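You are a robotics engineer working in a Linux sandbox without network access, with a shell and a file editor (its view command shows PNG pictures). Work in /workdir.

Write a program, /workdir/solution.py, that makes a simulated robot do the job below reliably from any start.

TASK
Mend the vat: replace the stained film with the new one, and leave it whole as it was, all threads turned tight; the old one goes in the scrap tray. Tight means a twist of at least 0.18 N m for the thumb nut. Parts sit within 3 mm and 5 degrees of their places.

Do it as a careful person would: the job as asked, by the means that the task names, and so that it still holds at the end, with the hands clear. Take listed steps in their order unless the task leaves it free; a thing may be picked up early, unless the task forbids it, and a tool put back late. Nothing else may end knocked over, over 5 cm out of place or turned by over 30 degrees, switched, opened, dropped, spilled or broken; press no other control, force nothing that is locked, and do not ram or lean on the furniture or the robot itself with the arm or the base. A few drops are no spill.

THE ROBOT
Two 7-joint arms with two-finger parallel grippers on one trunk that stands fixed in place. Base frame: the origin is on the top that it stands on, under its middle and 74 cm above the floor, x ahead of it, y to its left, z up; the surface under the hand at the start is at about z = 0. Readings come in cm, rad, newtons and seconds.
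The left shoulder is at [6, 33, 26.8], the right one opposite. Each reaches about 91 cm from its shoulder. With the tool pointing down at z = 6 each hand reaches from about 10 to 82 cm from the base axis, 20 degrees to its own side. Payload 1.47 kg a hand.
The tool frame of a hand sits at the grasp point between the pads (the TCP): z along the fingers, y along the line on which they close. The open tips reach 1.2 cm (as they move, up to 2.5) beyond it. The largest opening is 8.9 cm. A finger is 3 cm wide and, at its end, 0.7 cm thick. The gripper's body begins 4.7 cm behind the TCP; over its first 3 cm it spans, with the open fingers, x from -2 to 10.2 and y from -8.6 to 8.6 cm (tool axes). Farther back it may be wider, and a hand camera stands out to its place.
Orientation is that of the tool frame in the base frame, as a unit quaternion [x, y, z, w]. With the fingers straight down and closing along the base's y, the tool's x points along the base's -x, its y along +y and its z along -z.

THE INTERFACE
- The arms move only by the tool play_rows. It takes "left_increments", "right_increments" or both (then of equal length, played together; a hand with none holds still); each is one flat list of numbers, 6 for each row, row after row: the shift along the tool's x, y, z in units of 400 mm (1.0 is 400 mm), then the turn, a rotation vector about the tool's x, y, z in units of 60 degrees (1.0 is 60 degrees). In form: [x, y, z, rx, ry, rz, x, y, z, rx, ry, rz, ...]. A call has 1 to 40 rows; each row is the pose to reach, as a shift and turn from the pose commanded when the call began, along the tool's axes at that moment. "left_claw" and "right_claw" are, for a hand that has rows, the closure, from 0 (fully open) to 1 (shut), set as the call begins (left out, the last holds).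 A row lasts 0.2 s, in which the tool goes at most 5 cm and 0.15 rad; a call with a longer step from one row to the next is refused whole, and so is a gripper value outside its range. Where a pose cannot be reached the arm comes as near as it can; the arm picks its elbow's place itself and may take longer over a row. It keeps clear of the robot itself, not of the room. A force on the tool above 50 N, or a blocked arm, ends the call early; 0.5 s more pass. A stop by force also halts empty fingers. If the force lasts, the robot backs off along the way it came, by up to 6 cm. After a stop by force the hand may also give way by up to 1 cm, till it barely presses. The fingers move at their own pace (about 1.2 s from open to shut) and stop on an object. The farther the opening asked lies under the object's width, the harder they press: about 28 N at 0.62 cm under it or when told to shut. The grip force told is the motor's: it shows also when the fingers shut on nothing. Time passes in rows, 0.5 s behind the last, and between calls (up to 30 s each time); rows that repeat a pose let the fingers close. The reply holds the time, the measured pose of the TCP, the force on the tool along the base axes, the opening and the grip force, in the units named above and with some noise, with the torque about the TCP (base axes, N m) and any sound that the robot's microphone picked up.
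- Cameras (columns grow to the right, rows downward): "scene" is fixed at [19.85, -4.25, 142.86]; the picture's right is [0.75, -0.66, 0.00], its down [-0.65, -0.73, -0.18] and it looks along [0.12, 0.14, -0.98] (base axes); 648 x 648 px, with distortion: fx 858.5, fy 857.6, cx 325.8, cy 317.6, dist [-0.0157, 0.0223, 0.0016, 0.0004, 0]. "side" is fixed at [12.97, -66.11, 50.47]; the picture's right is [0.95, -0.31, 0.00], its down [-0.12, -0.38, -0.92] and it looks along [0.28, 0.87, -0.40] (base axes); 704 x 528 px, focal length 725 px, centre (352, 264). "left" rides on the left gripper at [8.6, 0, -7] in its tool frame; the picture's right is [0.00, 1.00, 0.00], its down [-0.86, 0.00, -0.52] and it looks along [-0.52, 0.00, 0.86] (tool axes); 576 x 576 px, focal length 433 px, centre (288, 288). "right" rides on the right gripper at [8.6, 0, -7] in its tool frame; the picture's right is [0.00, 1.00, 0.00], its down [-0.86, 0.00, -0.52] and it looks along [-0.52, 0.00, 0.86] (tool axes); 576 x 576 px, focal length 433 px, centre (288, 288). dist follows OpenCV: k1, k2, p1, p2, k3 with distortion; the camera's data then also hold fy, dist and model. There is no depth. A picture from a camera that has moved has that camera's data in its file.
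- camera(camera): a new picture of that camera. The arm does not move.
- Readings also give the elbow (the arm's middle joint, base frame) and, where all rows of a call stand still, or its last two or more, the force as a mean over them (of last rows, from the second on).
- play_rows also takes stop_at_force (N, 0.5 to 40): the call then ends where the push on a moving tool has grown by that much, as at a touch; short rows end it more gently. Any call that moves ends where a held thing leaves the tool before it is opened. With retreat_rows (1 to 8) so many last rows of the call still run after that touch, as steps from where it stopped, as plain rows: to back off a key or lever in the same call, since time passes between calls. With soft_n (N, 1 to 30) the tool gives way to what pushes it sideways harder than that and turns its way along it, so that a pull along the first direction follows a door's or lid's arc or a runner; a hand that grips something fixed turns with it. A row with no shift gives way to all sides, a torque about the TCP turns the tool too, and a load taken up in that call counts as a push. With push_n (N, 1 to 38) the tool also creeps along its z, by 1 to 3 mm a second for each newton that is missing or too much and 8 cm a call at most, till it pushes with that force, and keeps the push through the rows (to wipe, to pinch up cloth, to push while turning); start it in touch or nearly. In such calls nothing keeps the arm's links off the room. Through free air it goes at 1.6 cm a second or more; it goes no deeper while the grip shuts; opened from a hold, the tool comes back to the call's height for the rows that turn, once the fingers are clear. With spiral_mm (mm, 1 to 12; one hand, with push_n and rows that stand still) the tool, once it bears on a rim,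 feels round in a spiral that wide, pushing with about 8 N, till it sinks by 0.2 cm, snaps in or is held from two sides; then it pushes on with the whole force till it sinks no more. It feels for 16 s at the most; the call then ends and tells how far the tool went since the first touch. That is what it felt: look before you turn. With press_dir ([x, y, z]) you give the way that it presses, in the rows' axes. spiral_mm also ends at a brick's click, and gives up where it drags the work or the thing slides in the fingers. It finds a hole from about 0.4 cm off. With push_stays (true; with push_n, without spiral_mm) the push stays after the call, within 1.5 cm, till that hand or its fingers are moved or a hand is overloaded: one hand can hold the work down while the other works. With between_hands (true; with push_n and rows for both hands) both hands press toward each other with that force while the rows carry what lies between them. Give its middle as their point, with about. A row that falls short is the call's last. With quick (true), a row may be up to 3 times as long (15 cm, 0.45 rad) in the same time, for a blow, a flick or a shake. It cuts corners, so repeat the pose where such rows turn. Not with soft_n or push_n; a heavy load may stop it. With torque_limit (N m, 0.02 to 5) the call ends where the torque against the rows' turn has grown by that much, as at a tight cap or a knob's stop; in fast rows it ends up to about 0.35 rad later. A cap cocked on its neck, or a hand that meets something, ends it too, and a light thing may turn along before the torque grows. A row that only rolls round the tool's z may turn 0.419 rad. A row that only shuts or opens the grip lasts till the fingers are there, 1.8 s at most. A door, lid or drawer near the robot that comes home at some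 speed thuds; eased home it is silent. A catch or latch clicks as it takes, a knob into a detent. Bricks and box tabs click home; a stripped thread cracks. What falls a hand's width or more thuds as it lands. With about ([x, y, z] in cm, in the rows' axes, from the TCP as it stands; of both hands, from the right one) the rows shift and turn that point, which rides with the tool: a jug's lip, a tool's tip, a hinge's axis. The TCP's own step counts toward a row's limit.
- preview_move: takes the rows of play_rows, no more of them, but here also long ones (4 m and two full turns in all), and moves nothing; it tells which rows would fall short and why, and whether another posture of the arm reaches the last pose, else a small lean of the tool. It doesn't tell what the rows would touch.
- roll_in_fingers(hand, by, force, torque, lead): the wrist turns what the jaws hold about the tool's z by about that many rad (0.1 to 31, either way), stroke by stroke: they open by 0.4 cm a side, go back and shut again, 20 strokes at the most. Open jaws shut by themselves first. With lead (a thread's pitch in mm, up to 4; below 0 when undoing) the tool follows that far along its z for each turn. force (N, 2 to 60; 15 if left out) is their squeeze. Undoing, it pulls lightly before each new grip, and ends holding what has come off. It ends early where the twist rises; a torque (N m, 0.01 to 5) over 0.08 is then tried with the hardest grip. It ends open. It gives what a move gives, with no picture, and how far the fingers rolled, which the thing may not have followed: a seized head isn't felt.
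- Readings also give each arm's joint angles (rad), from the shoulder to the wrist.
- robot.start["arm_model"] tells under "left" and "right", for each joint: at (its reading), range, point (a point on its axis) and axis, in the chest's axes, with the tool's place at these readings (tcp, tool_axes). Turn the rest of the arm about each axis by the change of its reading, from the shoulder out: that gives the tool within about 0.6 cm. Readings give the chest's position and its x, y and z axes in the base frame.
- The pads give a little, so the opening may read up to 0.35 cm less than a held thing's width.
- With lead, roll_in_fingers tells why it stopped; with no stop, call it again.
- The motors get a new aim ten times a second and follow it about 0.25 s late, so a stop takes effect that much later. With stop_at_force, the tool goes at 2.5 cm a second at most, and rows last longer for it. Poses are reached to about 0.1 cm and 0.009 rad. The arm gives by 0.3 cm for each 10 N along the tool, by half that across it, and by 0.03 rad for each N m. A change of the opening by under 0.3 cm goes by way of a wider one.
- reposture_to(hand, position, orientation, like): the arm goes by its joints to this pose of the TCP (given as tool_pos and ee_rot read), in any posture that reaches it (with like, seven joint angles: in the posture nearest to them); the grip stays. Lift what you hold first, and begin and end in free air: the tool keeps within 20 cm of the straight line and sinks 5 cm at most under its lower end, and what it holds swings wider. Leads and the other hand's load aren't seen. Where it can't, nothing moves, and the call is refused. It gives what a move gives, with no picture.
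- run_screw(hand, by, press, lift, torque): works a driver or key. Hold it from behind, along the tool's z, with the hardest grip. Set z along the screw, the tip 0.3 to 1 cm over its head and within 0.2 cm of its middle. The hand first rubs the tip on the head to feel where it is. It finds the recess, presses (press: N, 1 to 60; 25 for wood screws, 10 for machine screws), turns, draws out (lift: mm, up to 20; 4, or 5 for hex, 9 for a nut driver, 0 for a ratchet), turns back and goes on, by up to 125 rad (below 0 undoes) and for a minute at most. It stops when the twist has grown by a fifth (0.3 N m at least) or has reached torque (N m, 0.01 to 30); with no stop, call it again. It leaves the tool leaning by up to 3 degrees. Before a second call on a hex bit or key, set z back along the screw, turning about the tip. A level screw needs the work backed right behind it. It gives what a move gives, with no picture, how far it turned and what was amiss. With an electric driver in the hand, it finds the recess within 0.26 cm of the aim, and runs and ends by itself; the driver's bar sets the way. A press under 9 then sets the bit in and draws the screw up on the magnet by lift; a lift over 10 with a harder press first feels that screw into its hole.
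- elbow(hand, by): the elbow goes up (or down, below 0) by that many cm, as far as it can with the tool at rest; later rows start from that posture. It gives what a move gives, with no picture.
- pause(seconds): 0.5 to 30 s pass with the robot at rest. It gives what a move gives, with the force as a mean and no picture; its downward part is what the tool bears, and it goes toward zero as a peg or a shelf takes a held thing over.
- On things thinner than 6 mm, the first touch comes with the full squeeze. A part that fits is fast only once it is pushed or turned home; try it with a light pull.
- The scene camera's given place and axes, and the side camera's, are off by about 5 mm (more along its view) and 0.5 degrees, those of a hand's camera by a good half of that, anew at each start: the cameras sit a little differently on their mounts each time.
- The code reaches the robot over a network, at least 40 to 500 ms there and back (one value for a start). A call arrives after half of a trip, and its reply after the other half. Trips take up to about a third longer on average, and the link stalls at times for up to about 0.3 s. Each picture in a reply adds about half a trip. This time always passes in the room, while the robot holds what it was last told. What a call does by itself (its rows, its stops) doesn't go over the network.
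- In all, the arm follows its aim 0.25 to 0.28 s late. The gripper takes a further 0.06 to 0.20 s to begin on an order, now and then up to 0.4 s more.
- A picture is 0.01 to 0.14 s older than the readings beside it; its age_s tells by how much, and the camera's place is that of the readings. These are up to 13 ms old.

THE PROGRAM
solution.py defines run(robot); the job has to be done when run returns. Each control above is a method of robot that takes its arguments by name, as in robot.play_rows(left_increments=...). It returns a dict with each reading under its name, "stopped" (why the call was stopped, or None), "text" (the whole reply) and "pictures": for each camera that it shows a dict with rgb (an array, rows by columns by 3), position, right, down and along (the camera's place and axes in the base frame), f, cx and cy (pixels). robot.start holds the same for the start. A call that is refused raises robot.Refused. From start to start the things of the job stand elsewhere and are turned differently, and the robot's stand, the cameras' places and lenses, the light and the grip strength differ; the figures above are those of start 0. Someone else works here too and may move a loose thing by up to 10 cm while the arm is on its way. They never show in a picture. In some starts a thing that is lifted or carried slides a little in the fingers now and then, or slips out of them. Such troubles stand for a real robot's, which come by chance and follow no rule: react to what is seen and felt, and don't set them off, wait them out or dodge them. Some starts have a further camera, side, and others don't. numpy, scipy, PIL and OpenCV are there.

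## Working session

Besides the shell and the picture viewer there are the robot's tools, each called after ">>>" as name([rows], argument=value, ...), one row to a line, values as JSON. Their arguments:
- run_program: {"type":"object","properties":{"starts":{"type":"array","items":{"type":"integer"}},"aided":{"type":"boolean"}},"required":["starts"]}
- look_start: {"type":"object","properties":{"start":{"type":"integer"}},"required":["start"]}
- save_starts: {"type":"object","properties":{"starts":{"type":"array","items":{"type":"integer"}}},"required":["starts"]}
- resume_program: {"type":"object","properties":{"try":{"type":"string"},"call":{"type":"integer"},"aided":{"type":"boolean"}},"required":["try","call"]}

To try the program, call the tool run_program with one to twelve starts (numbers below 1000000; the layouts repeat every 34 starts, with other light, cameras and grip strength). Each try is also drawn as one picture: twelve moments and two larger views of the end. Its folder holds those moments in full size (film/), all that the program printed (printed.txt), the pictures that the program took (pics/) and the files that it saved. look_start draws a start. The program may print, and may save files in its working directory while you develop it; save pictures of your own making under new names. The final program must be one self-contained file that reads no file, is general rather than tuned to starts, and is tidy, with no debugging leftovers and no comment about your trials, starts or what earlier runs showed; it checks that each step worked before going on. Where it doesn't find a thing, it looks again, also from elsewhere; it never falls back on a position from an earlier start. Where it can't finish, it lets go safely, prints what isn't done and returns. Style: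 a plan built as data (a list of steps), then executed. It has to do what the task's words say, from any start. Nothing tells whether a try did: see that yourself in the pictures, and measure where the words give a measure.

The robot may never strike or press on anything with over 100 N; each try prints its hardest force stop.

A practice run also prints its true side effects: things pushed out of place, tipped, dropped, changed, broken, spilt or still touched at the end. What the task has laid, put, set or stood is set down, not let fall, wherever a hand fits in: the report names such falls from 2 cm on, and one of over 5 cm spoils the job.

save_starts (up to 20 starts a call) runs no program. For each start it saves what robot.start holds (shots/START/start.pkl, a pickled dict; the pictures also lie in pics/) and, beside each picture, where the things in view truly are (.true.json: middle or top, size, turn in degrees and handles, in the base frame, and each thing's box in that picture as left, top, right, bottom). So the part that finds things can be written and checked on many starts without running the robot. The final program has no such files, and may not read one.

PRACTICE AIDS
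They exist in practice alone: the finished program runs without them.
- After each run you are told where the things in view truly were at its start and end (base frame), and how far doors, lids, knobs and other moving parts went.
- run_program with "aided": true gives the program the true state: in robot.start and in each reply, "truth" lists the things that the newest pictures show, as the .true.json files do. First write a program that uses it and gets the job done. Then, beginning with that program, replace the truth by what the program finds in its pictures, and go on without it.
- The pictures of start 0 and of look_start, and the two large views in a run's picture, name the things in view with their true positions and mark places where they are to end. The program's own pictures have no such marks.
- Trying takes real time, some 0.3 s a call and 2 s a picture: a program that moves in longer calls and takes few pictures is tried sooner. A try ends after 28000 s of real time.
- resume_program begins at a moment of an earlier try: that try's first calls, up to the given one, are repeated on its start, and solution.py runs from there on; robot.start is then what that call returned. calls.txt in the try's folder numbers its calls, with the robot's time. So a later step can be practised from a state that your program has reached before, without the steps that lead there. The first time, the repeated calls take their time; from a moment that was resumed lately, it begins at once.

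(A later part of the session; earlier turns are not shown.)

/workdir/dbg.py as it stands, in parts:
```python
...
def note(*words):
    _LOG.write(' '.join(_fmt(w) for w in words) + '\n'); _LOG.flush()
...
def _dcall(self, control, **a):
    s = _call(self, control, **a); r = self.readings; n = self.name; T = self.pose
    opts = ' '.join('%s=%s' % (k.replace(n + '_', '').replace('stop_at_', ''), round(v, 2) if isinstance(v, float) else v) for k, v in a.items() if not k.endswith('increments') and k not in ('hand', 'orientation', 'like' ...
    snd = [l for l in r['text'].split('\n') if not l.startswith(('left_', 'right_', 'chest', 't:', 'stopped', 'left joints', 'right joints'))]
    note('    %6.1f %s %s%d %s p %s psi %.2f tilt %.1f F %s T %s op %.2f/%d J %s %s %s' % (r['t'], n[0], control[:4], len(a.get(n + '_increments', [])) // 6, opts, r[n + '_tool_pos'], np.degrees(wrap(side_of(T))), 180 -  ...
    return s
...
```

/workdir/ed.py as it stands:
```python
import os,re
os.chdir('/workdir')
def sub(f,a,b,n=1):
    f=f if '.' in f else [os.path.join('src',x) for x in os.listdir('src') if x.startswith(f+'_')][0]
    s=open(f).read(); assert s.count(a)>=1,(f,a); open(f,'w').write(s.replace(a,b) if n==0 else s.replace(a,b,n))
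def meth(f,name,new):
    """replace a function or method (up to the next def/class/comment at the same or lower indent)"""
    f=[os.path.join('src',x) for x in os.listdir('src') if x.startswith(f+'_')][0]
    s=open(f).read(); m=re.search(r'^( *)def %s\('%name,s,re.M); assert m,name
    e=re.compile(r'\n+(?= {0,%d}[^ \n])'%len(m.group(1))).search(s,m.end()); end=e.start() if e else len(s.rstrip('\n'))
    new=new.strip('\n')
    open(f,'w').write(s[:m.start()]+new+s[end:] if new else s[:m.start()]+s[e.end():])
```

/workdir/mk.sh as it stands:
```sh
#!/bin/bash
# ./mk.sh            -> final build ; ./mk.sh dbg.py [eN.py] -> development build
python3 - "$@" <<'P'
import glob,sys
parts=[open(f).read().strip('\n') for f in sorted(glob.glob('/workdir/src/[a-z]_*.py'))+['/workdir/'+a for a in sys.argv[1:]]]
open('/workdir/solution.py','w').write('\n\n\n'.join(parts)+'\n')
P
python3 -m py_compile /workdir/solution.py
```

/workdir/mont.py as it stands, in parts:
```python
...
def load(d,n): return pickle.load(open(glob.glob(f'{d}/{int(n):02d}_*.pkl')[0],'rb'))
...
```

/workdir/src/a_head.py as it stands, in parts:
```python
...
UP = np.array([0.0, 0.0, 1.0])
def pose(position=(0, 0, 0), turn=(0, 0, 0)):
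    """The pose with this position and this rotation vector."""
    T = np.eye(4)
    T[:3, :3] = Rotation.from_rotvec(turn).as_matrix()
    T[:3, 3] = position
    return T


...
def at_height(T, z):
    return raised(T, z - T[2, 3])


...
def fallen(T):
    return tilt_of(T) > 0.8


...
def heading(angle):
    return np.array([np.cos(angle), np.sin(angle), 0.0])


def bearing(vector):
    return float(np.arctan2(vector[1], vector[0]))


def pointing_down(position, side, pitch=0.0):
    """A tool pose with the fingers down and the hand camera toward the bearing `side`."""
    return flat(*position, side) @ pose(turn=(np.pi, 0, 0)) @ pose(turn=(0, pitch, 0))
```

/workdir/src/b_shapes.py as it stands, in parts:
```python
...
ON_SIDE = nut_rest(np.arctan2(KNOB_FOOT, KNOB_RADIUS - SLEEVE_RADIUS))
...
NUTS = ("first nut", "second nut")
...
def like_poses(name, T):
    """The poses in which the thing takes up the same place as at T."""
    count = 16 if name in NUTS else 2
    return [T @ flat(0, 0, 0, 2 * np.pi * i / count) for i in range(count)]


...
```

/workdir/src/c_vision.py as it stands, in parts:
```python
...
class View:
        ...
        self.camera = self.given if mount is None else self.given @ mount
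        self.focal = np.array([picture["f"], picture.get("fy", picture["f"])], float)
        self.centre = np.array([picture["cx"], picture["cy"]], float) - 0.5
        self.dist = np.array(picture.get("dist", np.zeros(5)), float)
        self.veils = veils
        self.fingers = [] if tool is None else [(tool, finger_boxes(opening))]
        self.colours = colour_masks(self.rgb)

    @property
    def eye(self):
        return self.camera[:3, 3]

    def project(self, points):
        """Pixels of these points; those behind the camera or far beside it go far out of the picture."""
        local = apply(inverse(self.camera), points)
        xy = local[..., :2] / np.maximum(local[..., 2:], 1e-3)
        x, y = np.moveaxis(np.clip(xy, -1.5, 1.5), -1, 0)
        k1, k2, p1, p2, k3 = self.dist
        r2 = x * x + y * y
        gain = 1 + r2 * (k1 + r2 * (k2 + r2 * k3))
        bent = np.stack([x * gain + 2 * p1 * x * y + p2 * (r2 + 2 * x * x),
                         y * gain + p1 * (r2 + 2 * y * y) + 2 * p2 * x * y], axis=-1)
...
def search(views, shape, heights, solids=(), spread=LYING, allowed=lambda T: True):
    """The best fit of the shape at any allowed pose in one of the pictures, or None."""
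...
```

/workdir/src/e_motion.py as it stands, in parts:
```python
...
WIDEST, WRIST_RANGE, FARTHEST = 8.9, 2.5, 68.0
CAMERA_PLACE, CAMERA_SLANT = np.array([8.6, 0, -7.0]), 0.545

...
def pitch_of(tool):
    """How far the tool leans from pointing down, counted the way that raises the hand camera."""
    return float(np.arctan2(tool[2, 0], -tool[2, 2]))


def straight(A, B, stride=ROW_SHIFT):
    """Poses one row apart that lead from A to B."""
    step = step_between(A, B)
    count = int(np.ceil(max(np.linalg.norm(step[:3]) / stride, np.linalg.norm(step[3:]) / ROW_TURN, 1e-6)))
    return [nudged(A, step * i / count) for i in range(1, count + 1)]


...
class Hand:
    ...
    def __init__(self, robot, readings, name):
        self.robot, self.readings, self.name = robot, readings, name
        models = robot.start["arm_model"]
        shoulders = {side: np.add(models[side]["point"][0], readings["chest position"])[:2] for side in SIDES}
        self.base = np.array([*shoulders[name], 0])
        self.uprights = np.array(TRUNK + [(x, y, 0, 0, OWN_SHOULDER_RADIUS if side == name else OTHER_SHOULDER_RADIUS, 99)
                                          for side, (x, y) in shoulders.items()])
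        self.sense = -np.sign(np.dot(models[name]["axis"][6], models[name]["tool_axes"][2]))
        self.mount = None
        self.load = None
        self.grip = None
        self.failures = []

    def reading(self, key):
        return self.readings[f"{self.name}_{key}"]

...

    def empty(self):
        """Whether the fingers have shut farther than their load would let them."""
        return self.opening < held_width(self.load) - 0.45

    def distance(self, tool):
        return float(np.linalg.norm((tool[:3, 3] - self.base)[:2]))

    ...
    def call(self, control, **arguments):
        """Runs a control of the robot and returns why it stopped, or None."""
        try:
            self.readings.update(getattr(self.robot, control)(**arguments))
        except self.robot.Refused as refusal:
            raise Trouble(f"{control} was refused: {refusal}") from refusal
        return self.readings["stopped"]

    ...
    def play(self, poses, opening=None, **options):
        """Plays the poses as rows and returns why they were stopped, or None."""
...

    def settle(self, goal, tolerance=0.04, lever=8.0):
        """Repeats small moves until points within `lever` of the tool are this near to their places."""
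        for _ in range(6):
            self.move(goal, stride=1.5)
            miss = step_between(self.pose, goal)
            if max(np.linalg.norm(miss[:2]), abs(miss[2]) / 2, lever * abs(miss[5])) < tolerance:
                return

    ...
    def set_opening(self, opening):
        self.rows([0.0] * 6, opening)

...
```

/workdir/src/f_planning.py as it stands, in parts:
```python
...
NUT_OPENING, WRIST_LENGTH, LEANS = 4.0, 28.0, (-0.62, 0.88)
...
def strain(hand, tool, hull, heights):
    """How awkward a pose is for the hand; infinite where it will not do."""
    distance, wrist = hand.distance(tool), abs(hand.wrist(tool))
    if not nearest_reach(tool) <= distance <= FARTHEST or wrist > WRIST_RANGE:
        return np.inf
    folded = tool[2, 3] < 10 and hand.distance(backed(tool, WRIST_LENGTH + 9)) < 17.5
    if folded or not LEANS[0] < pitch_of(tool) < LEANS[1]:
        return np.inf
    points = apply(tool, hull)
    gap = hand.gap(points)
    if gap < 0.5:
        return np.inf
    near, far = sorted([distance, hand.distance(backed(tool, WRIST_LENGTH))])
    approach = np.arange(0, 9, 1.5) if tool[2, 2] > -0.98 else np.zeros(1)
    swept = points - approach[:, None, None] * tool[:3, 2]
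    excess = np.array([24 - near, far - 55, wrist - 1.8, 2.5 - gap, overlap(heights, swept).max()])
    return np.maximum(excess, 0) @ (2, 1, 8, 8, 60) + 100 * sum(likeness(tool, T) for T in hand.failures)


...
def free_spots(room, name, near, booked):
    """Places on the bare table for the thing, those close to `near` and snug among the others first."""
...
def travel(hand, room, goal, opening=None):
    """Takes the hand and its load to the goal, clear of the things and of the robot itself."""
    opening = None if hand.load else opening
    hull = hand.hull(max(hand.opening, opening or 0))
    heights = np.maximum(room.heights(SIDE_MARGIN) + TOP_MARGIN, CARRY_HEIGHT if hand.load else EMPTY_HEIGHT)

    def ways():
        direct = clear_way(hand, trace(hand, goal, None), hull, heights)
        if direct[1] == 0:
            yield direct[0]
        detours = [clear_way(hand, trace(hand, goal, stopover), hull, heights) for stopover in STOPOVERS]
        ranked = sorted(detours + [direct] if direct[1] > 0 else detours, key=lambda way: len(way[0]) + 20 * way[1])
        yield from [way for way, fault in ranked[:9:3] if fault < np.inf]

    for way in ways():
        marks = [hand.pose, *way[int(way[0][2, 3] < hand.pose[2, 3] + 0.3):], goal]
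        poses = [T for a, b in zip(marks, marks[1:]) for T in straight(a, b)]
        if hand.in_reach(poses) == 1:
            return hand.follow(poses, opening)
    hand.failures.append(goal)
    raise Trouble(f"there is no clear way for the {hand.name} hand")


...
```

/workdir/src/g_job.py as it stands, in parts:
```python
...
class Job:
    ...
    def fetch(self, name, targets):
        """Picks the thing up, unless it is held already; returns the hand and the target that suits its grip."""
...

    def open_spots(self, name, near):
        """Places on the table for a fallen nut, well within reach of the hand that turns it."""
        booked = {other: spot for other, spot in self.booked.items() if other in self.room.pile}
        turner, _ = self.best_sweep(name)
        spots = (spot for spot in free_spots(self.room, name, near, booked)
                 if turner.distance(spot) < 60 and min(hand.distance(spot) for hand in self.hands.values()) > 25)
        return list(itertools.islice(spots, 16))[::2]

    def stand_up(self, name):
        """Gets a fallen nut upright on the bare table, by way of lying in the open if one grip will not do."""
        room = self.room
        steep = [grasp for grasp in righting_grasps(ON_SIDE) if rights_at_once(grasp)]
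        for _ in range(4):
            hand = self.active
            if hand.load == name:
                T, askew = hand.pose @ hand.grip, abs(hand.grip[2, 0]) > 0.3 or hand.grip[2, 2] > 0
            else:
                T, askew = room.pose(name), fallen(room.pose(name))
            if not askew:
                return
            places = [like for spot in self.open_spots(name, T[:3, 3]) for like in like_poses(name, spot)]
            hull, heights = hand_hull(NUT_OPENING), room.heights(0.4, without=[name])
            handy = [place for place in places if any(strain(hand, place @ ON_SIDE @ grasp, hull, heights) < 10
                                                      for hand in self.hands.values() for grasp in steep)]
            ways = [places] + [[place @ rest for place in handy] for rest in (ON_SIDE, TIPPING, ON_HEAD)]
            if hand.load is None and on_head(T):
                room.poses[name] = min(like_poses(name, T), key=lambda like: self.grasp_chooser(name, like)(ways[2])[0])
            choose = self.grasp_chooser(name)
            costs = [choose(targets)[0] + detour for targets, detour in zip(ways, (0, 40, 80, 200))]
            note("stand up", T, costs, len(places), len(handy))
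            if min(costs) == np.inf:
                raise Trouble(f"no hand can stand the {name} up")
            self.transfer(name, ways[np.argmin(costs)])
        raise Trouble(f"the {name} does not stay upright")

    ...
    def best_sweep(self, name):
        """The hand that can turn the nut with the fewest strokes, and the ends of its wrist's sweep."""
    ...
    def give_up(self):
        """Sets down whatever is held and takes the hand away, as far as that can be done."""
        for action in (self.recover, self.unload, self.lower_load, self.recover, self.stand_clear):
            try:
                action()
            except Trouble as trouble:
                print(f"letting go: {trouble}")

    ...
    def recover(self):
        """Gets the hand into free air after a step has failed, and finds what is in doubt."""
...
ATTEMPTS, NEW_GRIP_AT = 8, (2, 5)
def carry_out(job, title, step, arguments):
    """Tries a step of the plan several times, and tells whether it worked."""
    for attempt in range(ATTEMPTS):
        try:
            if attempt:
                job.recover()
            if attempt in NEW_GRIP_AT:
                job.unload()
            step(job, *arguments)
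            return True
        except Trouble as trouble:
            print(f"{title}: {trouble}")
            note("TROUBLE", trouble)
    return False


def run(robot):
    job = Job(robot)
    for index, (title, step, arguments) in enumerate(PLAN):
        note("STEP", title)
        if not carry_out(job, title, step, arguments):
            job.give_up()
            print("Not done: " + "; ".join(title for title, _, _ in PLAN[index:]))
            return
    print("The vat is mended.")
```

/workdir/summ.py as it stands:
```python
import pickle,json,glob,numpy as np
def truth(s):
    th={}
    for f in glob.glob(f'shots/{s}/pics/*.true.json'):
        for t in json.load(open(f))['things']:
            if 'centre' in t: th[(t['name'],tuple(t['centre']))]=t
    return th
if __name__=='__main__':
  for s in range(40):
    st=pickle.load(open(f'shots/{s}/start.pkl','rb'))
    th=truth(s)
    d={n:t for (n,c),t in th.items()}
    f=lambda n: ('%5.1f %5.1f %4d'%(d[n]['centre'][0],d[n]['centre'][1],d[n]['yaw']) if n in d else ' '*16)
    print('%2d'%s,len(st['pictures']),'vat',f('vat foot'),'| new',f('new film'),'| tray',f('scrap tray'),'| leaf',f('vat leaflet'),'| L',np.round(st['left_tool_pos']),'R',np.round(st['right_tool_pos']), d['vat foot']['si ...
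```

```bash
cd /workdir && python3 - <<'P'
import pickle,glob,numpy as np
np.set_printoptions(precision=3,suppress=True)
f=sorted(glob.glob('shots/*/start.pkl'))[0]
s=pickle.load(open(f,'rb'))
print(f, s.keys())
for k,v in s['arm_model']['right'].items(): print(k,v)
P
cat fake.py | head -80
```

```text
shots/0/start.pkl dict_keys(['stopped', 'text', 't', 'left_tool_pos', 'left_ee_rot', 'left_ft_force', 'left_torque', 'left_opening', 'left_gripper_force', 'left_joint angles', 'left_elbow', 'right_tool_pos', 'right_ee_rot', 'right_ft_force', 'right_torque', 'right_opening', 'right_gripper_force', 'right_joint angles', 'right_elbow', 'chest position', 'chest axes', 'pictures', 'arm_model'])
at [0.79604, 0.09407, 0.07295, 1.78425, -0.00698, 1.26362, -2.27085]
range [[-3.05433, 3.05433], [-2.02458, 2.05949], [-3.05433, 3.05433], [-0.05236, 3.15905], [-3.05433, 3.05433], [-1.65806, 3.10669], [-3.05433, 3.05433]]
point [[6.0, -33.0, 0.0], [6.0, -33.0, 0.0], [7.92, -31.03, 29.17], [11.3, -27.04, 28.68], [33.88, -0.31, 25.71], [33.88, -0.31, 25.71], [38.77, 5.5, 16.01]]
axis [[0.0, 0.0, 1.0], [-0.7146, 0.6995, 0.0], [0.0657, 0.0671, 0.9956], [-0.7635, 0.6458, 0.0068], [0.614, 0.7291, -0.3024], [-0.7649, 0.6442, 0.0002], [-0.0001, 0.0001, -1.0]]
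slides [False, False, False, False, False, False, False]
tcp [38.77, 5.5, 1.03]
tool_axes [[-1.0, -0.0001, 0.0001], [-0.0001, 1.0, 0.0001], [-0.0001, 0.0001, -1.0]]
"""dry run of the planning with a kinematic fake robot and an oracle in place of vision"""
from dev import *
import summ,time
class Fake:
    class Refused(Exception): pass
    def __init__(s,start):
        s.start=start; s.t=0; s.r={k:v for k,v in start.items() if k!='pictures'}
        s.T={n:toolpose(start[n+'_tool_pos'],start[n+'_ee_rot']) for n in('left','right')}
    def play_rows(s,**a):
        n='left' if 'left_increments' in a else 'right'
        rows=np.array(a[n+'_increments']).reshape(-1,6)*ROW_UNITS; assert len(rows)<=40
        prev=np.eye(4); base=np.array([6,33 if n=='left' else -33,0]); sense=1 if n=='left' else -1
        J=list(s.r[n+'_joint angles'])
        for r in rows:
            P=pose(r[:3],r[3:]); d=inverse(prev)@P; tv=turn_of(d)
            assert np.linalg.norm(d[:3,3])<=5 and (np.linalg.norm(tv)<=0.15 or (np.linalg.norm(tv[:2])<1e-6 and abs(tv[2])<0.419)),d
            prev=P; T=s.T[n]@P; w=side_of(T)-bearing(T[:3,3]-base); J[6]=J[6]+wrap(sense*w-J[6]); assert abs(J[6])<3.05
            s.t+=0.2
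        s.T[n]=T; s.t+=0.7
        s.r[n+'_joint angles']=J; s.r[n+'_tool_pos']=list(T[:3,3]); s.r[n+'_ee_rot']=list(Rotation.from_matrix(T[:3,:3]).as_quat()); s.r['stopped']=None
        if n+'_claw' in a:
            op=8.9*(1-a[n+'_claw']); s.r[n+'_opening']=2.6 if 1.5<op<1.8 else 0.9 if op<0.1 else op
        if a.get('stop_at_force')==2.0 or 'torque_limit' in a: s.r['stopped']='touch'
        return s.r
    def preview_move(s,**a): return {'text':'ok'}
    def roll_in_fingers(s,**a): s.r['stopped']='twist'; return s.r
def dry(d,sn,verbose=False):
    start=pickle.load(open(f'shots/{sn%34}/start.pkl','rb')); rob=Fake(start)
    vs=[vw(d,n) for n in range(1,5 if glob.glob(d+'/04_*') else 4)]; tr=sum([v.truth for v in vs],[])
    job=Job(rob); log=[]
    for u in ('foot','new film','tray'): job.room.note(u,tpose(tr,u))
    job.room.read_floor(vs)
    Hand.look=lambda s:None; Job.sight=lambda *a:True; Job.check_load=lambda *a:None
    Job.calibrate=lambda s,h:setattr(h,'mount',1); Job.aim_at_seat=lambda s,h,v,t:t
    for name,y in SURVEY:
        if abs(y)<20: job.switch_to(job.hands[name])
        job.survey_view(name,y)
    out=''
    for title,step,args in PLAN[1:]:
        t0=rob.t; c0=time.time()
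        try: step(job,*args)
        except Trouble as e: out+=' !!%s: %s'%(title,e); break
        out+=' %s%d/%.0f'%(job.active.name[0],rob.t-t0,time.time()-c0)
        if step is Job.make_room and job.home is not None: out+=' slide'+str((step_between(job.home,job.room.poses['foot'])*[1,1,1,1,1,57.3])[[0,1,5]].round())
        if 'seal' in job.room.poses and 'new film' in job.room.poses: h=job.room.heights(0)
    print(sn,'%.0f'%rob.t,out)
    return h if 'h' in dir() else job.room.heights(0)
if __name__=='__main__':
    ims=[]
    for d in sys.argv[1:]:
        h=dry(d,int(d.split('start')[1]))
        im=np.dstack([np.clip(h*12,0,255),np.clip(h*40,0,255)*(h<8),(h>0)*120]).astype(np.uint8)[::-1,::-1]
        ims.append(cv2.resize(im,None,fx=1.5,fy=1.5,interpolation=cv2.INTER_NEAREST))
    mont(ims,3,'v/a.jpg')
```

```bash
cd /workdir && head -c 600 runs/027_start12/calls.txt; echo; grep -n -E "stand up|preview|TROUBLE|STEP" runs/027_start12/log.txt | head -20 | cut -c1-100; awk 'NR>=150 && NR<=290' runs/027_start12/log.txt | grep -E " play| repo|stand up|preview" | sed -E 's/ F \[.*op / op /' | cut -c1-150 | head -90
```

```text
1 0.2 s preview_move
2 5.5 s play_rows
3 7.0 s play_rows
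4 7.2 s camera
5 7.6 s preview_move
6 10.3 s play_rows
7 10.6 s preview_move
8 15.9 s play_rows
9 17.4 s play_rows
10 17.6 s camera
11 18.0 s preview_move
12 20.5 s play_rows
13 20.7 s camera
14 21.2 s preview_move
15 24.9 s play_rows
16 25.1 s preview_move
17 28.8 s play_rows
18 29.0 s camera
19 45.6 s preview_move
20 48.7 s play_rows
21 48.9 s camera
22 50.1 s preview_move
23 53.0 s play_rows
24 53.2 s camera
25 54.4 s preview_move
26 57.3 s play_rows
27 57.5 s camera
28 59.1 s preview_move
29 62.0 s play_rows
30 62.2 s camera
31 66.1 
1:STEP look over the table
17:STEP make room round the vat
18:STEP take off the first nut
75:STEP take off the second nut
115:STEP drop
143:STEP stand
145:stand up <46.56 -9.25 0.68 y-66.4 t75.4> [234.361, 41.747, 83.861, inf] 112 50
169:stand up <16.11 3.30 0.68 y68.3 t75.4> [5.063, 40.217, 90.586, inf] 112 56
191:STEP drop
221:STEP stand
223:stand up <51.40 0.32 3.50 y93.0 t180.0> [inf, inf, 88.361, 208.183] 96 54
249:TROUBLE the second nut has moved
257:stand up <31.37 -3.75 0.68 y69.7 t75.4> [5.582, 40.421, 82.675, inf] 96 49
258:preview right hand would fall short: row 9, 10 (row 9: joint 6 at its end (1 is at the shoulder)
259:preview right hand would fall short: row 10, 11 (row 10: joint 6 at its end (1 is at the shoulde
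260:preview right hand would fall short: row 9, 10, 11 (row 9: joint 5, 6 at its end (1 is at the sh
261:preview right hand would fall short: row 11, 12 (row 11: joint 6 at its end (1 is at the shoulde
262:TROUBLE there is no clear way for the right hand
266:stand up <31.37 -3.75 0.68 y69.7 t75.4> [48.243, 42.882, 82.821, inf] 96 49
290:stand up <30.96 -3.13 0.68 y45.0 t75.4> [48.689, 42.661, 82.6, inf] 96 49
     319.7 r play2  p [47.54, -11.82, 9.17] psi -67.32 tilt 0.5 op 4.03/0 J [0.3, 0.2, 1.7]  
     322.8 r play12 force=4.0 p [47.57, -11.75, 3.12] psi -67.82 tilt 0.3 op 4.03/0 J [0.3, 0.2, 1.7]  
     323.9 r play2  p [47.59, -11.87, 2.98] psi -67.82 tilt 0.3 op 4.03/0 J [0.3, 0.2, 1.7]  
     325.0 r play2  p [47.66, -11.78, 2.94] psi -67.82 tilt 0.5 op 4.03/0 J [0.3, 0.2, 1.7]  
     326.5 r play1 claw=0.82 p [47.71, -11.78, 3.09] psi -67.82 tilt 0.5 op 2.65/25 J [0.3, 0.2, 1.7]  
     328.1 r play4 force=9.0 p [47.8, -11.8, 4.6] psi -67.82 tilt 0.5 op 2.65/25 J [0.3, 0.2, 1.7]  
     333.8 r play22  p [16.67, 5.81, 6.94] psi 67.98 tilt 0.4 op 2.65/25 J [0.6, 0.7, 0.2]  
     336.3 r play7 force=4.0 p [17.01, 6.05, 3.55] psi 67.57 tilt 0.4 op 2.65/25 J [0.7, 0.6, 0.3]  
     338.1 r play12 force=2.0 p [17.14, 5.98, 3.09] psi 67.41 tilt 0.4 op 2.65/25 J [0.7, 0.6, 0.3] STOP stopped in row 6 (right hand): the force on t
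     339.4 r play1 claw=0.55 p [17.14, 5.99, 3.09] psi 67.57 tilt 0.4 op 4.04/0 J [0.7, 0.6, 0.3]  
     340.9 r play4  p [17.28, 6.02, 12.09] psi 67.41 tilt 0.4 op 4.04/0 J [0.6, 0.7, 0.1]  
stand up <16.11 3.30 0.68 y68.3 t75.4> [5.063, 40.217, 90.586, inf] 112 56
     346.7 r play7 claw=0.55 p [19.05, 10.83, 10.97] psi 68.23 tilt 29.7 op 4.04/0 J [0.8, 0.6, 0.3]  
     349.6 r play2  p [18.54, 9.53, 8.32] psi 68.17 tilt 30.0 op 4.04/0 J [0.8, 0.6, 0.3]  
     352.8 r play12 force=4.0 p [17.43, 6.83, 3.13] psi 68.78 tilt 29.7 op 4.04/0 J [0.8, 0.6, 0.3]  
     353.9 r play2  p [17.55, 6.72, 3.04] psi 68.78 tilt 29.7 op 4.04/0 J [0.8, 0.6, 0.3]  
     355.4 r play1 claw=0.82 p [17.52, 6.74, 3.04] psi 68.53 tilt 29.7 op 2.67/26 J [0.8, 0.6, 0.3]  
     356.9 r play4 force=9.0 p [17.55, 6.75, 4.86] psi 68.53 tilt 29.7 op 2.67/26 J [0.7, 0.6, 0.3]  
     361.4 r play16  p [17.56, 7.67, 7.76] psi 112.44 tilt 48.7 op 2.67/26 J [0.5, 0.6, -2.5]  
     363.9 r play7 force=4.0 p [17.46, 7.92, 4.48] psi 112.59 tilt 49.0 op 2.67/26 J [0.5, 0.6, -2.7]  
     365.8 r play13 force=2.0 p [17.57, 7.9, 4.07] psi 112.59 tilt 49.0 op 2.67/26 J [0.5, 0.6, -2.7] STOP stopped in row 6 (right hand): the force on
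     366.9 r play1 claw=0.55 p [17.46, 7.91, 4.07] psi 112.59 tilt 49.0 op 3.97/0 J [0.5, 0.6, -2.7]  
     368.4 r play4  p [19.92, 1.31, 10.15] psi 112.48 tilt 48.9 op 3.97/0 J [0.4, 0.5, -2.4]  
     373.3 r play15 claw=0.55 p [33.31, -0.6, 13.6] psi 45.18 tilt 0.3 op 3.97/0 J [-0.5, 1.4, -0.0]  
     375.5 r play2  p [32.75, -1.18, 10.62] psi 45.18 tilt 0.4 op 3.97/0 J [-0.6, 1.4, 0.2]  
     378.6 r play12 force=4.0 p [33.29, -0.76, 5.02] psi 45.03 tilt 0.2 op 3.97/0 J [-0.2, 1.0, 0.5]  
     379.7 r play2  p [32.96, -1.01, 4.74] psi 45.03 tilt 0.3 op 3.97/0 J [-0.2, 1.0, 0.5]  
     380.8 r play2  p [32.96, -1.1, 4.74] psi 45.03 tilt 0.3 op 3.97/0 J [-0.2, 1.0, 0.5]  
     382.0 r play2  p [32.99, -0.97, 4.6] psi 44.52 tilt 0.4 op 3.97/0 J [-0.2, 1.0, 0.5]  
     383.5 r play1 claw=0.82 p [32.99, -0.97, 4.6] psi 44.52 tilt 0.4 op 2.69/27 J [-0.2, 1.0, 0.5]  
     385.0 r play4 force=9.0 p [33.2, -0.93, 6.42] psi 44.52 tilt 0.4 op 2.69/27 J [-0.2, 1.1, 0.4]  
     388.6 r play11  p [42.14, 0.05, 8.67] psi 99.76 tilt 7.1 op 2.69/27 J [-0.4, 1.2, -0.6]  
     390.3 r play1 claw=0.49 p [42.13, 0.05, 8.67] psi 99.83 tilt 7.0 op 4.55/0 J [-0.4, 1.2, -0.6]  
     391.8 r play1 claw=0.89 p [42.13, 0.05, 8.67] psi 99.83 tilt 7.0 op 1.06/0 J [-0.4, 1.2, -0.6]  
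     393.1 r play1 claw=0.73 p [42.13, 0.05, 8.67] psi 99.83 tilt 7.0 op 2.32/0 J [-0.4, 1.2, -0.6]  
     395.2 r play7 force=15.0 p [41.99, -0.01, 12.08] psi 99.83 tilt 7.0 op 2.32/0 J [-0.5, 1.3, -0.6]  
     398.3 r play11 claw=0.0 p [41.26, -0.12, 25.82] psi 43.25 tilt 25.9 op 8.85/0 J [-1.5, 2.3, 0.4]  
     405.6 r play7 claw=0.0 p [25.74, -6.73, 25.8] psi 52.51 tilt 14.3 op 8.85/0 J [-1.6, 2.6, 0.4]  
     408.7 r play7 claw=0.0 p [16.6, 8.37, 25.78] psi 75.43 tilt 25.7 op 8.85/0 J [-1.2, 2.6, 0.4]  
stand up <51.40 0.32 3.50 y93.0 t180.0> [inf, inf, 88.361, 208.183] 96 54
     414.8 r play15 claw=0.55 p [48.89, 0.91, 11.62] psi 160.47 tilt 15.1 op 3.97/0 J [-0.2, 1.1, -1.5]  
     419.0 r play2  p [49.4, 1.31, 8.78] psi 160.36 tilt 14.9 op 3.97/0 J [-0.1, 1.0, -1.4]  
     422.1 r play12 force=4.0 p [50.87, 0.47, 3.37] psi 160.36 tilt 14.9 op 3.97/0 J [-0.1, 0.9, -1.4]  
     423.2 r play2  p [50.83, 0.71, 3.09] psi 161.03 tilt 15.0 op 3.97/0 J [-0.1, 0.9, -1.4]  
     424.3 r play2  p [50.87, 0.74, 3.06] psi 160.48 tilt 14.7 op 3.97/0 J [-0.1, 0.9, -1.4]  
     425.4 r play2  p [50.82, 0.48, 2.95] psi 160.47 tilt 14.7 op 3.99/0 J [-0.1, 0.9, -1.4]  
     426.6 r play2  p [50.98, 0.58, 2.81] psi 160.38 tilt 15.1 op 3.96/0 J [-0.1, 0.9, -1.3]  
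     427.7 r play2  p [50.87, 0.6, 3.01] psi 160.38 tilt 15.1 op 3.96/0 J [-0.1, 0.9, -1.3]  
     429.2 r play1 claw=0.82 p [50.84, 0.62, 3.01] psi 160.47 tilt 14.8 op 2.66/26 J [-0.1, 0.9, -1.4]  
     430.7 r play4 force=9.0 p [50.81, 0.58, 4.61] psi 160.49 tilt 14.9 op 2.66/27 J [-0.1, 0.9, -1.4]  
     436.1 r play20  p [32.51, -0.51, 7.35] psi 67.58 tilt 43.1 op 2.66/27 J [-0.4, 1.1, -0.5]  
     438.5 r play7 force=4.0 p [32.21, -0.5, 3.86] psi 67.31 tilt 43.0 op 2.66/26 J [-0.2, 0.9, -0.7]  
     441.0 r play13 force=2.0 p [32.4, -0.58, 3.15] psi 67.26 tilt 43.1 op 2.66/27 J [-0.1, 0.8, -0.7] STOP stopped in row 9 (right hand): the force o
     442.3 r play1 claw=0.55 p [32.39, -0.56, 3.14] psi 67.26 tilt 43.1 op 4.05/0 J [-0.1, 0.8, -0.7]  
     444.2 r play4  p [29.97, -6.29, 9.7] psi 67.14 tilt 43.1 op 4.05/0 J [-0.4, 0.8, 0.1]  
     447.8 r play1 claw=0.4 p [29.99, -6.28, 9.69] psi 67.26 tilt 43.1 op 5.32/0 J [-0.4, 0.8, 0.1]  
     449.6 r play5 force=15.0 p [30.06, -6.32, 12.09] psi 67.14 tilt 43.1 op 5.32/0 J [-0.4, 0.7, 0.4]  
     451.8 r play6 claw=0.0 p [30.32, -4.58, 25.78] psi 49.39 tilt 25.5 op 8.89/0 J [-0.7, 1.0, 2.2]  
stand up <31.37 -3.75 0.68 y69.7 t75.4> [5.582, 40.421, 82.675, inf] 96 49
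preview right hand would fall short: row 9, 10 (row 9: joint 6 at its end (1 is at the shoulder); short by 1.6 cm and 0.087 rad; another posture of th
preview right hand would fall short: row 10, 11 (row 10: joint 6 at its end (1 is at the shoulder); short by 1.7 cm and 0.052 rad; another posture of 
preview right hand would fall short: row 9, 10, 11 (row 9: joint 5, 6 at its end (1 is at the shoulder); short by 0.8 cm and 0.035 rad; another postur
preview right hand would fall short: row 11, 12 (row 11: joint 6 at its end (1 is at the shoulder); short by 1.8 cm and 0.052 rad; another posture of 
     456.2 r play1 claw=0.0 p [30.31, -4.57, 25.78] psi 49.39 tilt 25.5 op 8.89/0 J [-0.7, 1.0, 2.2]  
     457.1 r play1 force=15.0 p [30.31, -4.57, 25.78] psi 49.39 tilt 25.5 op 8.89/0 J [-0.7, 1.0, 2.2]  
stand up <31.37 -3.75 0.68 y69.7 t75.4> [48.243, 42.882, 82.821, inf] 96 49
     459.9 r play7 claw=0.55 p [31.68, -4.02, 11.55] psi 69.63 tilt 15.0 op 3.97/0 J [-1.3, 1.8, 1.8]  
     463.4 r play2  p [31.55, -2.92, 8.94] psi 69.48 tilt 14.9 op 3.97/0 J [-1.4, 1.9, 1.7]  
     466.5 r play12 force=4.0 p [32.24, -1.22, 3.23] psi 69.59 tilt 15.1 op 3.97/0 J [-1.6, 2.1, 1.6]  
     467.6 r play2  p [32.11, -1.48, 2.98] psi 69.66 tilt 14.9 op 3.97/0 J [-1.6, 2.1, 1.5]  
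     468.7 r play2  p [32.24, -1.47, 3.1] psi 69.09 tilt 14.6 op 3.97/0 J [-1.5, 2.1, 1.6]  
     470.3 r play1 claw=0.82 p [32.26, -1.48, 3.09] psi 69.09 tilt 14.6 op 2.62/26 J [-1.5, 2.1, 1.6]  
     471.8 r play4 force=9.0 p [32.35, -1.47, 4.52] psi 69.24 tilt 14.5 op 2.62/26 J [-1.5, 2.0, 1.6]  
     474.6 r play7  p [32.78, -1.3, 7.01] psi 45.19 tilt 14.2 op 2.62/26 J [-1.3, 1.8, 2.2]  
     477.1 r play7 force=4.0 p [32.68, -1.21, 3.58] psi 44.66 tilt 14.1 op 2.62/26 J [-1.4, 2.0, 2.1]  
     479.5 r play12 force=2.0 p [32.67, -1.39, 3.09] psi 45.19 tilt 14.2 op 2.62/26 J [-1.4, 2.0, 2.1] STOP stopped in row 8 (right hand): the force o
     480.8 r play1 claw=0.55 p [32.67, -1.39, 3.08] psi 45.19 tilt 14.2 op 4.01/0 J [-1.4, 2.0, 2.1]  
     482.3 r play4  p [31.26, -3.24, 11.65] psi 45.05 tilt 14.1 op 4.01/0 J [-1.1, 1.6, 2.3]  
stand up <30.96 -3.13 0.68 y45.0 t75.4> [48.689, 42.661, 82.6, inf] 96 49
```

```bash
cd /workdir && python3 - <<'P'
import re,glob,numpy as np
for d in sorted(glob.glob('runs/02[3-7]_start*')):
    try: L=open(d+'/log.txt').read().split('\n')
    except: continue
    J=[];pv=0;off=[]
    for l in L:
        m=re.search(r'^\s+([\d.]+) ([lr]) \w+ .*p \[(.*?)\] psi (\S+) tilt (\S+).* J \[(.*?)\]',l)
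        if m:
            j=eval(m.group(6)); p=eval(m.group(3)); s=1 if m.group(2)=='l' else -1
            b=np.arctan2(p[1]-33*s,p[0]-6); w=np.radians(float(m.group(4)))-b
            J.append(j); 
            if float(m.group(5))<3: off.append(abs((s*w-j[2]+np.pi)%(2*np.pi)-np.pi))
        pv+=l.startswith('preview')
    J=np.array(J)
    print(d,'J1 %.1f..%.1f J3 %.1f..%.1f  n|J3|>2: %d  off max %.1f  previews %d'%(J[:,0].min(),J[:,0].max(),J[:,1].min(),J[:,1].max(),(abs(J[:,1])>2).sum(),max(off),pv))
P
```

```text
runs/023_start1 J1 0.2..1.1 J3 -0.4..0.2  n|J3|>2: 0  off max 0.3  previews 11
runs/024_start0 J1 -0.6..1.4 J3 -0.7..1.1  n|J3|>2: 0  off max 0.4  previews 12
runs/024_start1 J1 -0.7..1.5 J3 -0.5..1.0  n|J3|>2: 0  off max 0.4  previews 32
runs/024_start2 J1 -0.8..1.8 J3 -2.8..1.1  n|J3|>2: 1  off max 0.8  previews 0
runs/024_start9 J1 -2.3..3.1 J3 -2.8..2.2  n|J3|>2: 12  off max 2.9  previews 18
runs/025_start1 J1 -0.4..1.7 J3 -0.9..1.0  n|J3|>2: 0  off max 0.6  previews 0
runs/025_start2 J1 -0.8..1.6 J3 -1.0..1.1  n|J3|>2: 0  off max 0.8  previews 0
runs/025_start3 J1 -0.8..1.1 J3 -0.5..1.3  n|J3|>2: 0  off max 0.6  previews 0
runs/025_start4 J1 -0.5..1.6 J3 -0.8..0.8  n|J3|>2: 0  off max 0.5  previews 0
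runs/025_start5 J1 -0.7..2.0 J3 -1.2..1.4  n|J3|>2: 0  off max 0.9  previews 0
runs/025_start9 J1 -0.3..1.7 J3 -0.8..1.4  n|J3|>2: 0  off max 0.6  previews 0
runs/026_start0 J1 -1.2..1.4 J3 -0.7..1.9  n|J3|>2: 0  off max 0.6  previews 0
runs/026_start1 J1 -0.4..2.9 J3 -2.1..1.0  n|J3|>2: 2  off max 0.4  previews 3
runs/026_start2 J1 -0.8..3.1 J3 -2.4..1.1  n|J3|>2: 32  off max 1.1  previews 0
runs/026_start9 J1 -0.4..1.9 J3 -1.1..0.7  n|J3|>2: 0  off max 0.6  previews 0
runs/027_start1 J1 -2.2..2.6 J3 -2.3..2.7  n|J3|>2: 17  off max 3.0  previews 8
runs/027_start12 J1 -2.2..1.7 J3 -0.9..2.6  n|J3|>2: 7  off max 2.6  previews 4
runs/027_start7 J1 -0.9..2.8 J3 -1.9..1.9  n|J3|>2: 0  off max 1.0  previews 4
runs/027_start9 J1 -2.2..1.8 J3 -0.8..2.7  n|J3|>2: 119  off max 2.9  previews 20
```

```bash
cd /workdir && python3 - <<'P'
from ed import *
sub('e','''        self.sense = -np.sign(''','''        self.swing = np.sign(models[name]["axis"][0][2])
        self.sense = -np.sign(''')
sub('e','''    def empty(self):''','''    @property
    def tangled(self):
        """Whether the upper arm or the forearm has rolled over."""
        return np.abs(self.reading("joint angles"))[[2, 4]].max() > 2.0

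    def empty(self):''')
sub('e','''    def settle(self, goal''','''    def untangle(self):
        """Lifts the hand and brings the arm back to its plain posture, with the elbow up."""
        self.play(straight(self.pose, at_height(self.pose, max(self.pose[2, 3], 28))))
        away = np.clip(bearing(self.pose[:3, 3] - self.base), -1, 1)
        goal = pointing_down(self.base + 38 * heading(away) + 30 * UP, away)
        self.call("reposture_to", hand=self.name, position=goal[:3, 3].tolist(),
                  orientation=Rotation.from_matrix(goal[:3, :3]).as_quat().tolist(),
                  like=[float(self.swing * away), *PLAIN_POSTURE])

    def settle(self, goal''')
sub('e','''CAMERA_PLACE, CAMERA_SLANT =''','''PLAIN_POSTURE = (-0.3, 0.0, 2.1, 0.0, 1.35, 0.0)
CAMERA_PLACE, CAMERA_SLANT =''')
sub('f','''    if folded or not LEANS[0] < pitch_of(tool) < LEANS[1]:''','''    along_forearm = tool[:3, 2] @ heading(bearing(tool[:3, 3] - hand.base)) > 0.1 + 0.025 * tool[2, 3]
    if folded or along_forearm or not LEANS[0] < pitch_of(tool) < LEANS[1]:''')
sub('f','''    opening = None if hand.load else opening
''','''    if hand.tangled:
        hand.untangle()
    opening = None if hand.load else opening
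''')
meth('g','open_spots','''
    def open_spots(self, name, near, turner):
        """Places on the table for a fallen nut, well within reach of the hand that turns it."""
        booked = {other: spot for other, spot in self.booked.items() if other in self.room.pile}
        spots = (spot for spot in free_spots(self.room, name, near, booked)
                 if turner.distance(spot) < 60 and min(hand.distance(spot) for hand in self.hands.values()) > 25)
        return list(itertools.islice(spots, 16))[::2]
''')
sub('g','''            places = [like for spot in self.open_spots(name, T[:3, 3]) for like in like_poses(name, spot)]''',
'''            turner, _ = self.best_sweep(name)
            places = [like for spot in self.open_spots(name, T[:3, 3], turner) for like in like_poses(name, spot)]''')
sub('g','''            handy = [place for place in places if any(strain(hand, place @ ON_SIDE @ grasp, hull, heights) < 10
                                                      for hand in self.hands.values() for grasp in steep)]''',
'''            handy = [place for place in places
                     if any(strain(turner, place @ ON_SIDE @ grasp, hull, heights) < 5 for grasp in steep)]''')
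sub('g','''            if attempt in NEW_GRIP_AT:''','''            if attempt in NEW_GRIP_AT or job.active.load not in arguments:''')
meth('g','run','''
def run(robot):
    job, steps = Job(robot), list(PLAN)
    try:
        while steps and carry_out(job, *steps[0]):
            steps.pop(0)
    except Exception as error:
        print(f"{steps[0][0]}: {error!r}")
        note("CRASH", __import__("traceback").format_exc())
    if steps:
        job.give_up()
        print("Not done: " + "; ".join(title for title, _, _ in steps))
    else:
        print("The vat is mended.")
''')
sub('g','''    for attempt in range(ATTEMPTS):''','''    note("STEP", title)
    for attempt in range(ATTEMPTS):''')
sub('dbg.py',"np.round(r[n + '_joint angles'], 1)[[0, 2, 6]].tolist()","np.round(r[n + '_joint angles'], 1)[[0, 2, 4, 6]].tolist()")
P
cat > e14.py <<'P'
# nuts off, dropped, stood up, on, tightened
def drop(job, name, where, z, pitch):
    h, _ = job.fetch(name, like_poses(name, where))
    tool = pointing_down((*where[:2, 3], z + 4.8), bearing(where[:3, 3] - h.base) + 1.0, pitch)
    travel(h, job.room, tool)
    h.set_opening(4.5); h.set_opening(1.0)
    job.recover()
def drops(job, name, k):
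    rng = np.random.default_rng(k + int(job.home[0, 3] * 100))
    spots = [s for s in itertools.islice(free_spots(job.room, name, job.room.poses['foot'][:3, 3] + (5, 0, 0), {}), 16) if job.active.distance(s) > 25]
    where = spots[rng.integers(len(spots))]
    if job.active.load is None and not fallen(job.room.pose(name)) and k not in _DONE:
        _DONE.append(k)
        drop(job, name, where, 4.0, rng.uniform(0.1, 0.6))
def unt(job):
    job.active.untangle()
_DONE = []
PLAN = PLAN[:1] + [('unt', unt, ())] + PLAN[1:4] + [s for k in range(4) for s in (('drop', drops, (NUTS[k % 2], k)), ('stand', Job.stand_up, (NUTS[k % 2],)))] + PLAN[11:15]
P
python3 - <<'P'
import pickle
s=pickle.load(open('/workdir/shots/0/start.pkl','rb'))
print(s['arm_model']['left']['axis'])
P
./mk.sh dbg.py e14.py; df -h /workdir | tail -1; du -sh runs
```

```text
[[0.0, 0.0, -1.0], [-0.7619, 0.6477, 0.0], [0.515, 0.6058, -0.6065], [-0.6058, 0.7577, 0.2425], [-0.7752, -0.6308, 0.0344], [-0.6312, 0.7756, 0.0], [0.0, -0.0001, 1.0]]
/dev/vda        252G  6.0G   76G   8% /
4.4G	runs
```

>>> run_program(starts=[1,12,9,3], aided=true)

```text
start 1: the program ran to its end; ended at 961 s after 554 calls; force stops 0; side effects: none; picture: runs/028_start1/film.png
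truly, at the start (base frame, cm): vat foot middle [22.6, -10.2, 2.5], turned -124.0 degrees; new film middle [29.3, -40.0, 0.5], turned -4.0 degrees; seal frame middle [22.6, -10.2, 2.2], turned -124.0 degrees; vat wall middle [22.6, -10.2, 4.0], turned -124.0 degrees; thumb nut middle [27.7, -2.8, 5.3], turned -124.0 degrees; thumb nut middle [17.6, -17.6, 5.3], turned -124.0 degrees; stained film middle [22.6, -10.2, 1.4], turned -124.0 degrees; scrap tray top [34.6, 14.5, 0.4], turned 0.0 degrees; vat leaflet middle [53.1, -24.5, 13.3], turned -95.0 degrees; scrap tray middle [34.6, 14.5, 1.3], turned 0.0 degrees
truly, at the end (base frame, cm): vat foot middle [20.7, -6.1, 2.5], turned -124.0 degrees; new film middle [29.3, -40.0, 0.5], turned -4.0 degrees; seal frame middle [20.7, -6.1, 2.2], turned -124.0 degrees; vat wall middle [20.7, -6.1, 4.0], turned -124.0 degrees; thumb nut middle [25.7, 1.3, 5.3], turned -125.0 degrees; thumb nut middle [15.6, -13.5, 5.3], turned 38.0 degrees; stained film middle [20.7, -6.1, 1.3], turned -124.0 degrees; scrap tray top [34.6, 14.6, 0.4], turned 0.0 degrees; scrap tray middle [34.6, 14.6, 1.3], turned 0.0 degrees; towing post middle [25.6, -55.5, 1.4], turned -86.0 degrees; life raft middle [33.1, -55.5, 1.1], turned -92.0 degrees; bollard middle [25.6, -62.5, 1.0], turned -102.0 degrees; smoke stack middle [33.1, -62.5, 2.0], turned -81.0 degrees; crane post middle [25.6, -69.5, 2.2], turned -101.0 degrees; radar scanner middle [39.4, -54.5, 0.8], turned -93.0 degrees; anchor windlass middle [33.1, -69.5, 1.2], turned -89.0 degrees
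The vat is mended.

start 12: the program ran to its end; ended at 1098 s after 636 calls; force stops 0; side effects: none; picture: runs/028_start12/film.png
truly, at the start (base frame, cm): vat foot middle [23.7, -9.4, 2.5], turned -50.0 degrees; new film middle [39.5, -41.1, 0.5], turned -4.0 degrees; seal frame middle [23.7, -9.4, 2.2], turned -50.0 degrees; vat wall middle [23.7, -9.4, 4.0], turned -50.0 degrees; thumb nut middle [17.9, -2.5, 5.3], turned -50.0 degrees; thumb nut middle [29.4, -16.3, 5.3], turned -50.0 degrees; stained film middle [23.7, -9.4, 1.4], turned -50.0 degrees; scrap tray top [34.6, 14.5, 0.4], turned 0.0 degrees; vat leaflet middle [62.5, -6.6, 13.3], turned -91.0 degrees; scrap tray middle [34.6, 14.5, 1.3], turned 0.0 degrees; radar scanner middle [39.4, -54.5, 0.8], turned -93.0 degrees; life raft middle [33.1, -55.5, 1.1], turned -92.0 degrees
truly, at the end (base frame, cm): vat foot middle [23.8, -9.6, 2.5], turned -51.0 degrees; new film middle [39.5, -41.1, 0.5], turned -4.0 degrees; seal frame middle [23.8, -9.6, 2.2], turned -51.0 degrees; vat wall middle [23.8, -9.6, 4.0], turned -51.0 degrees; thumb nut middle [18.2, -2.6, 5.3], turned -94.0 degrees; thumb nut middle [29.4, -16.6, 5.3], turned 138.0 degrees; stained film middle [23.8, -9.6, 1.3], turned -51.0 degrees; scrap tray top [34.6, 14.5, 0.4], turned 0.0 degrees; scrap tray middle [34.6, 14.5, 1.3], turned 0.0 degrees; vat leaflet middle [62.5, -6.6, 13.3], turned -91.0 degrees
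stand: the second nut has moved
stand: the right hand met something on its way down
stand: the second nut is not where it was
stand: the first nut has moved
The vat is mended.

start 9: the program ran to its end; ended at 798 s after 492 calls; force stops 0; side effects: none; picture: runs/028_start9/film.png
truly, at the start (base frame, cm): vat foot middle [18.9, -10.9, 2.5], turned -78.0 degrees; new film middle [31.8, -22.1, 0.5], turned 29.0 degrees; seal frame middle [18.9, -10.9, 2.2], turned -78.0 degrees; vat wall middle [18.9, -10.9, 4.0], turned -78.0 degrees; thumb nut middle [17.0, -2.1, 5.3], turned -78.0 degrees; thumb nut middle [20.8, -19.7, 5.3], turned -78.0 degrees; stained film middle [18.9, -10.9, 1.4], turned -78.0 degrees; scrap tray top [34.6, 24.5, 0.4], turned 0.0 degrees; vat leaflet middle [59.7, -8.7, 13.3], turned -88.0 degrees; scrap tray middle [34.6, 24.5, 1.3], turned 0.0 degrees
truly, at the end (base frame, cm): vat foot middle [18.7, -4.2, 2.5], turned -78.0 degrees; new film middle [31.8, -22.1, 0.5], turned 29.0 degrees; seal frame middle [18.7, -4.2, 2.2], turned -78.0 degrees; vat wall middle [18.7, -4.2, 4.0], turned -78.0 degrees; thumb nut middle [16.8, 4.5, 5.3], turned -84.0 degrees; thumb nut middle [20.7, -13.0, 5.3], turned 72.0 degrees; stained film middle [18.7, -4.2, 1.3], turned -78.0 degrees; scrap tray top [34.6, 24.5, 0.4], turned 0.0 degrees; battery pack middle [18.8, 62.0, 1.1], turned -101.0 degrees; vent cap middle [28.3, 62.0, 1.3], turned -90.0 degrees; scrap tray middle [34.6, 24.5, 1.3], turned 0.0 degrees; charcoal cartridge middle [36.8, 68.0, 2.9], turned -90.0 degrees; filter chassis middle [26.8, 83.0, 1.1], turned -90.0 degrees; vat leaflet middle [59.7, -8.7, 13.3], turned -88.0 degrees
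The vat is mended.

start 3: the program ran to its end; ended at 1166 s after 619 calls; force stops 0; side effects: none; picture: runs/028_start3/film.png
truly, at the start (base frame, cm): vat foot middle [20.8, -14.5, 2.5], turned -110.0 degrees; new film middle [33.7, -43.0, 0.5], turned 11.0 degrees; seal frame middle [20.8, -14.5, 2.2], turned -110.0 degrees; vat wall middle [20.8, -14.5, 4.0], turned -110.0 degrees; thumb nut middle [23.8, -6.0, 5.3], turned -110.0 degrees; thumb nut middle [17.7, -22.9, 5.3], turned -110.0 degrees; stained film middle [20.8, -14.5, 1.4], turned -110.0 degrees; scrap tray top [34.6, 9.5, 0.4], turned 0.0 degrees; scrap tray middle [34.6, 9.5, 1.3], turned 0.0 degrees; vat leaflet middle [56.8, -21.7, 13.3], turned -92.0 degrees; radar scanner middle [39.4, -59.5, 0.8], turned -93.0 degrees; life raft middle [33.1, -60.5, 1.1], turned -92.0 degrees; towing post middle [25.6, -60.5, 1.4], turned -86.0 degrees; deckhouse middle [47.1, -68.0, 1.7], turned -91.0 degrees
truly, at the end (base frame, cm): vat foot middle [30.5, -15.7, 2.5], turned -110.0 degrees; new film middle [33.7, -43.0, 0.5], turned 11.0 degrees; seal frame middle [30.5, -15.7, 2.2], turned -110.0 degrees; vat wall middle [30.5, -15.7, 4.0], turned -110.0 degrees; thumb nut middle [33.6, -7.3, 5.3], turned 171.0 degrees; thumb nut middle [27.4, -24.1, 5.3], turned -63.0 degrees; stained film middle [30.5, -15.7, 1.3], turned -110.0 degrees; scrap tray top [34.8, 9.5, 0.4], turned 0.0 degrees; scrap tray middle [34.8, 9.5, 1.3], turned 0.0 degrees; vat leaflet middle [56.8, -21.7, 13.3], turned -92.0 degrees; charcoal cartridge middle [36.8, 53.0, 2.9], turned -90.0 degrees; filter fan middle [19.8, 83.0, 1.0], turned -78.0 degrees; filter leaflet middle [56.7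, 68.0, 13.3], turned -90.0 degrees
stand: the right hand met something on its way down
stand: the first nut has moved
stand: there is no clear way for the right hand
stand: the first nut has moved
stand: the second nut has moved
stand: the second nut has moved
The vat is mended.
```

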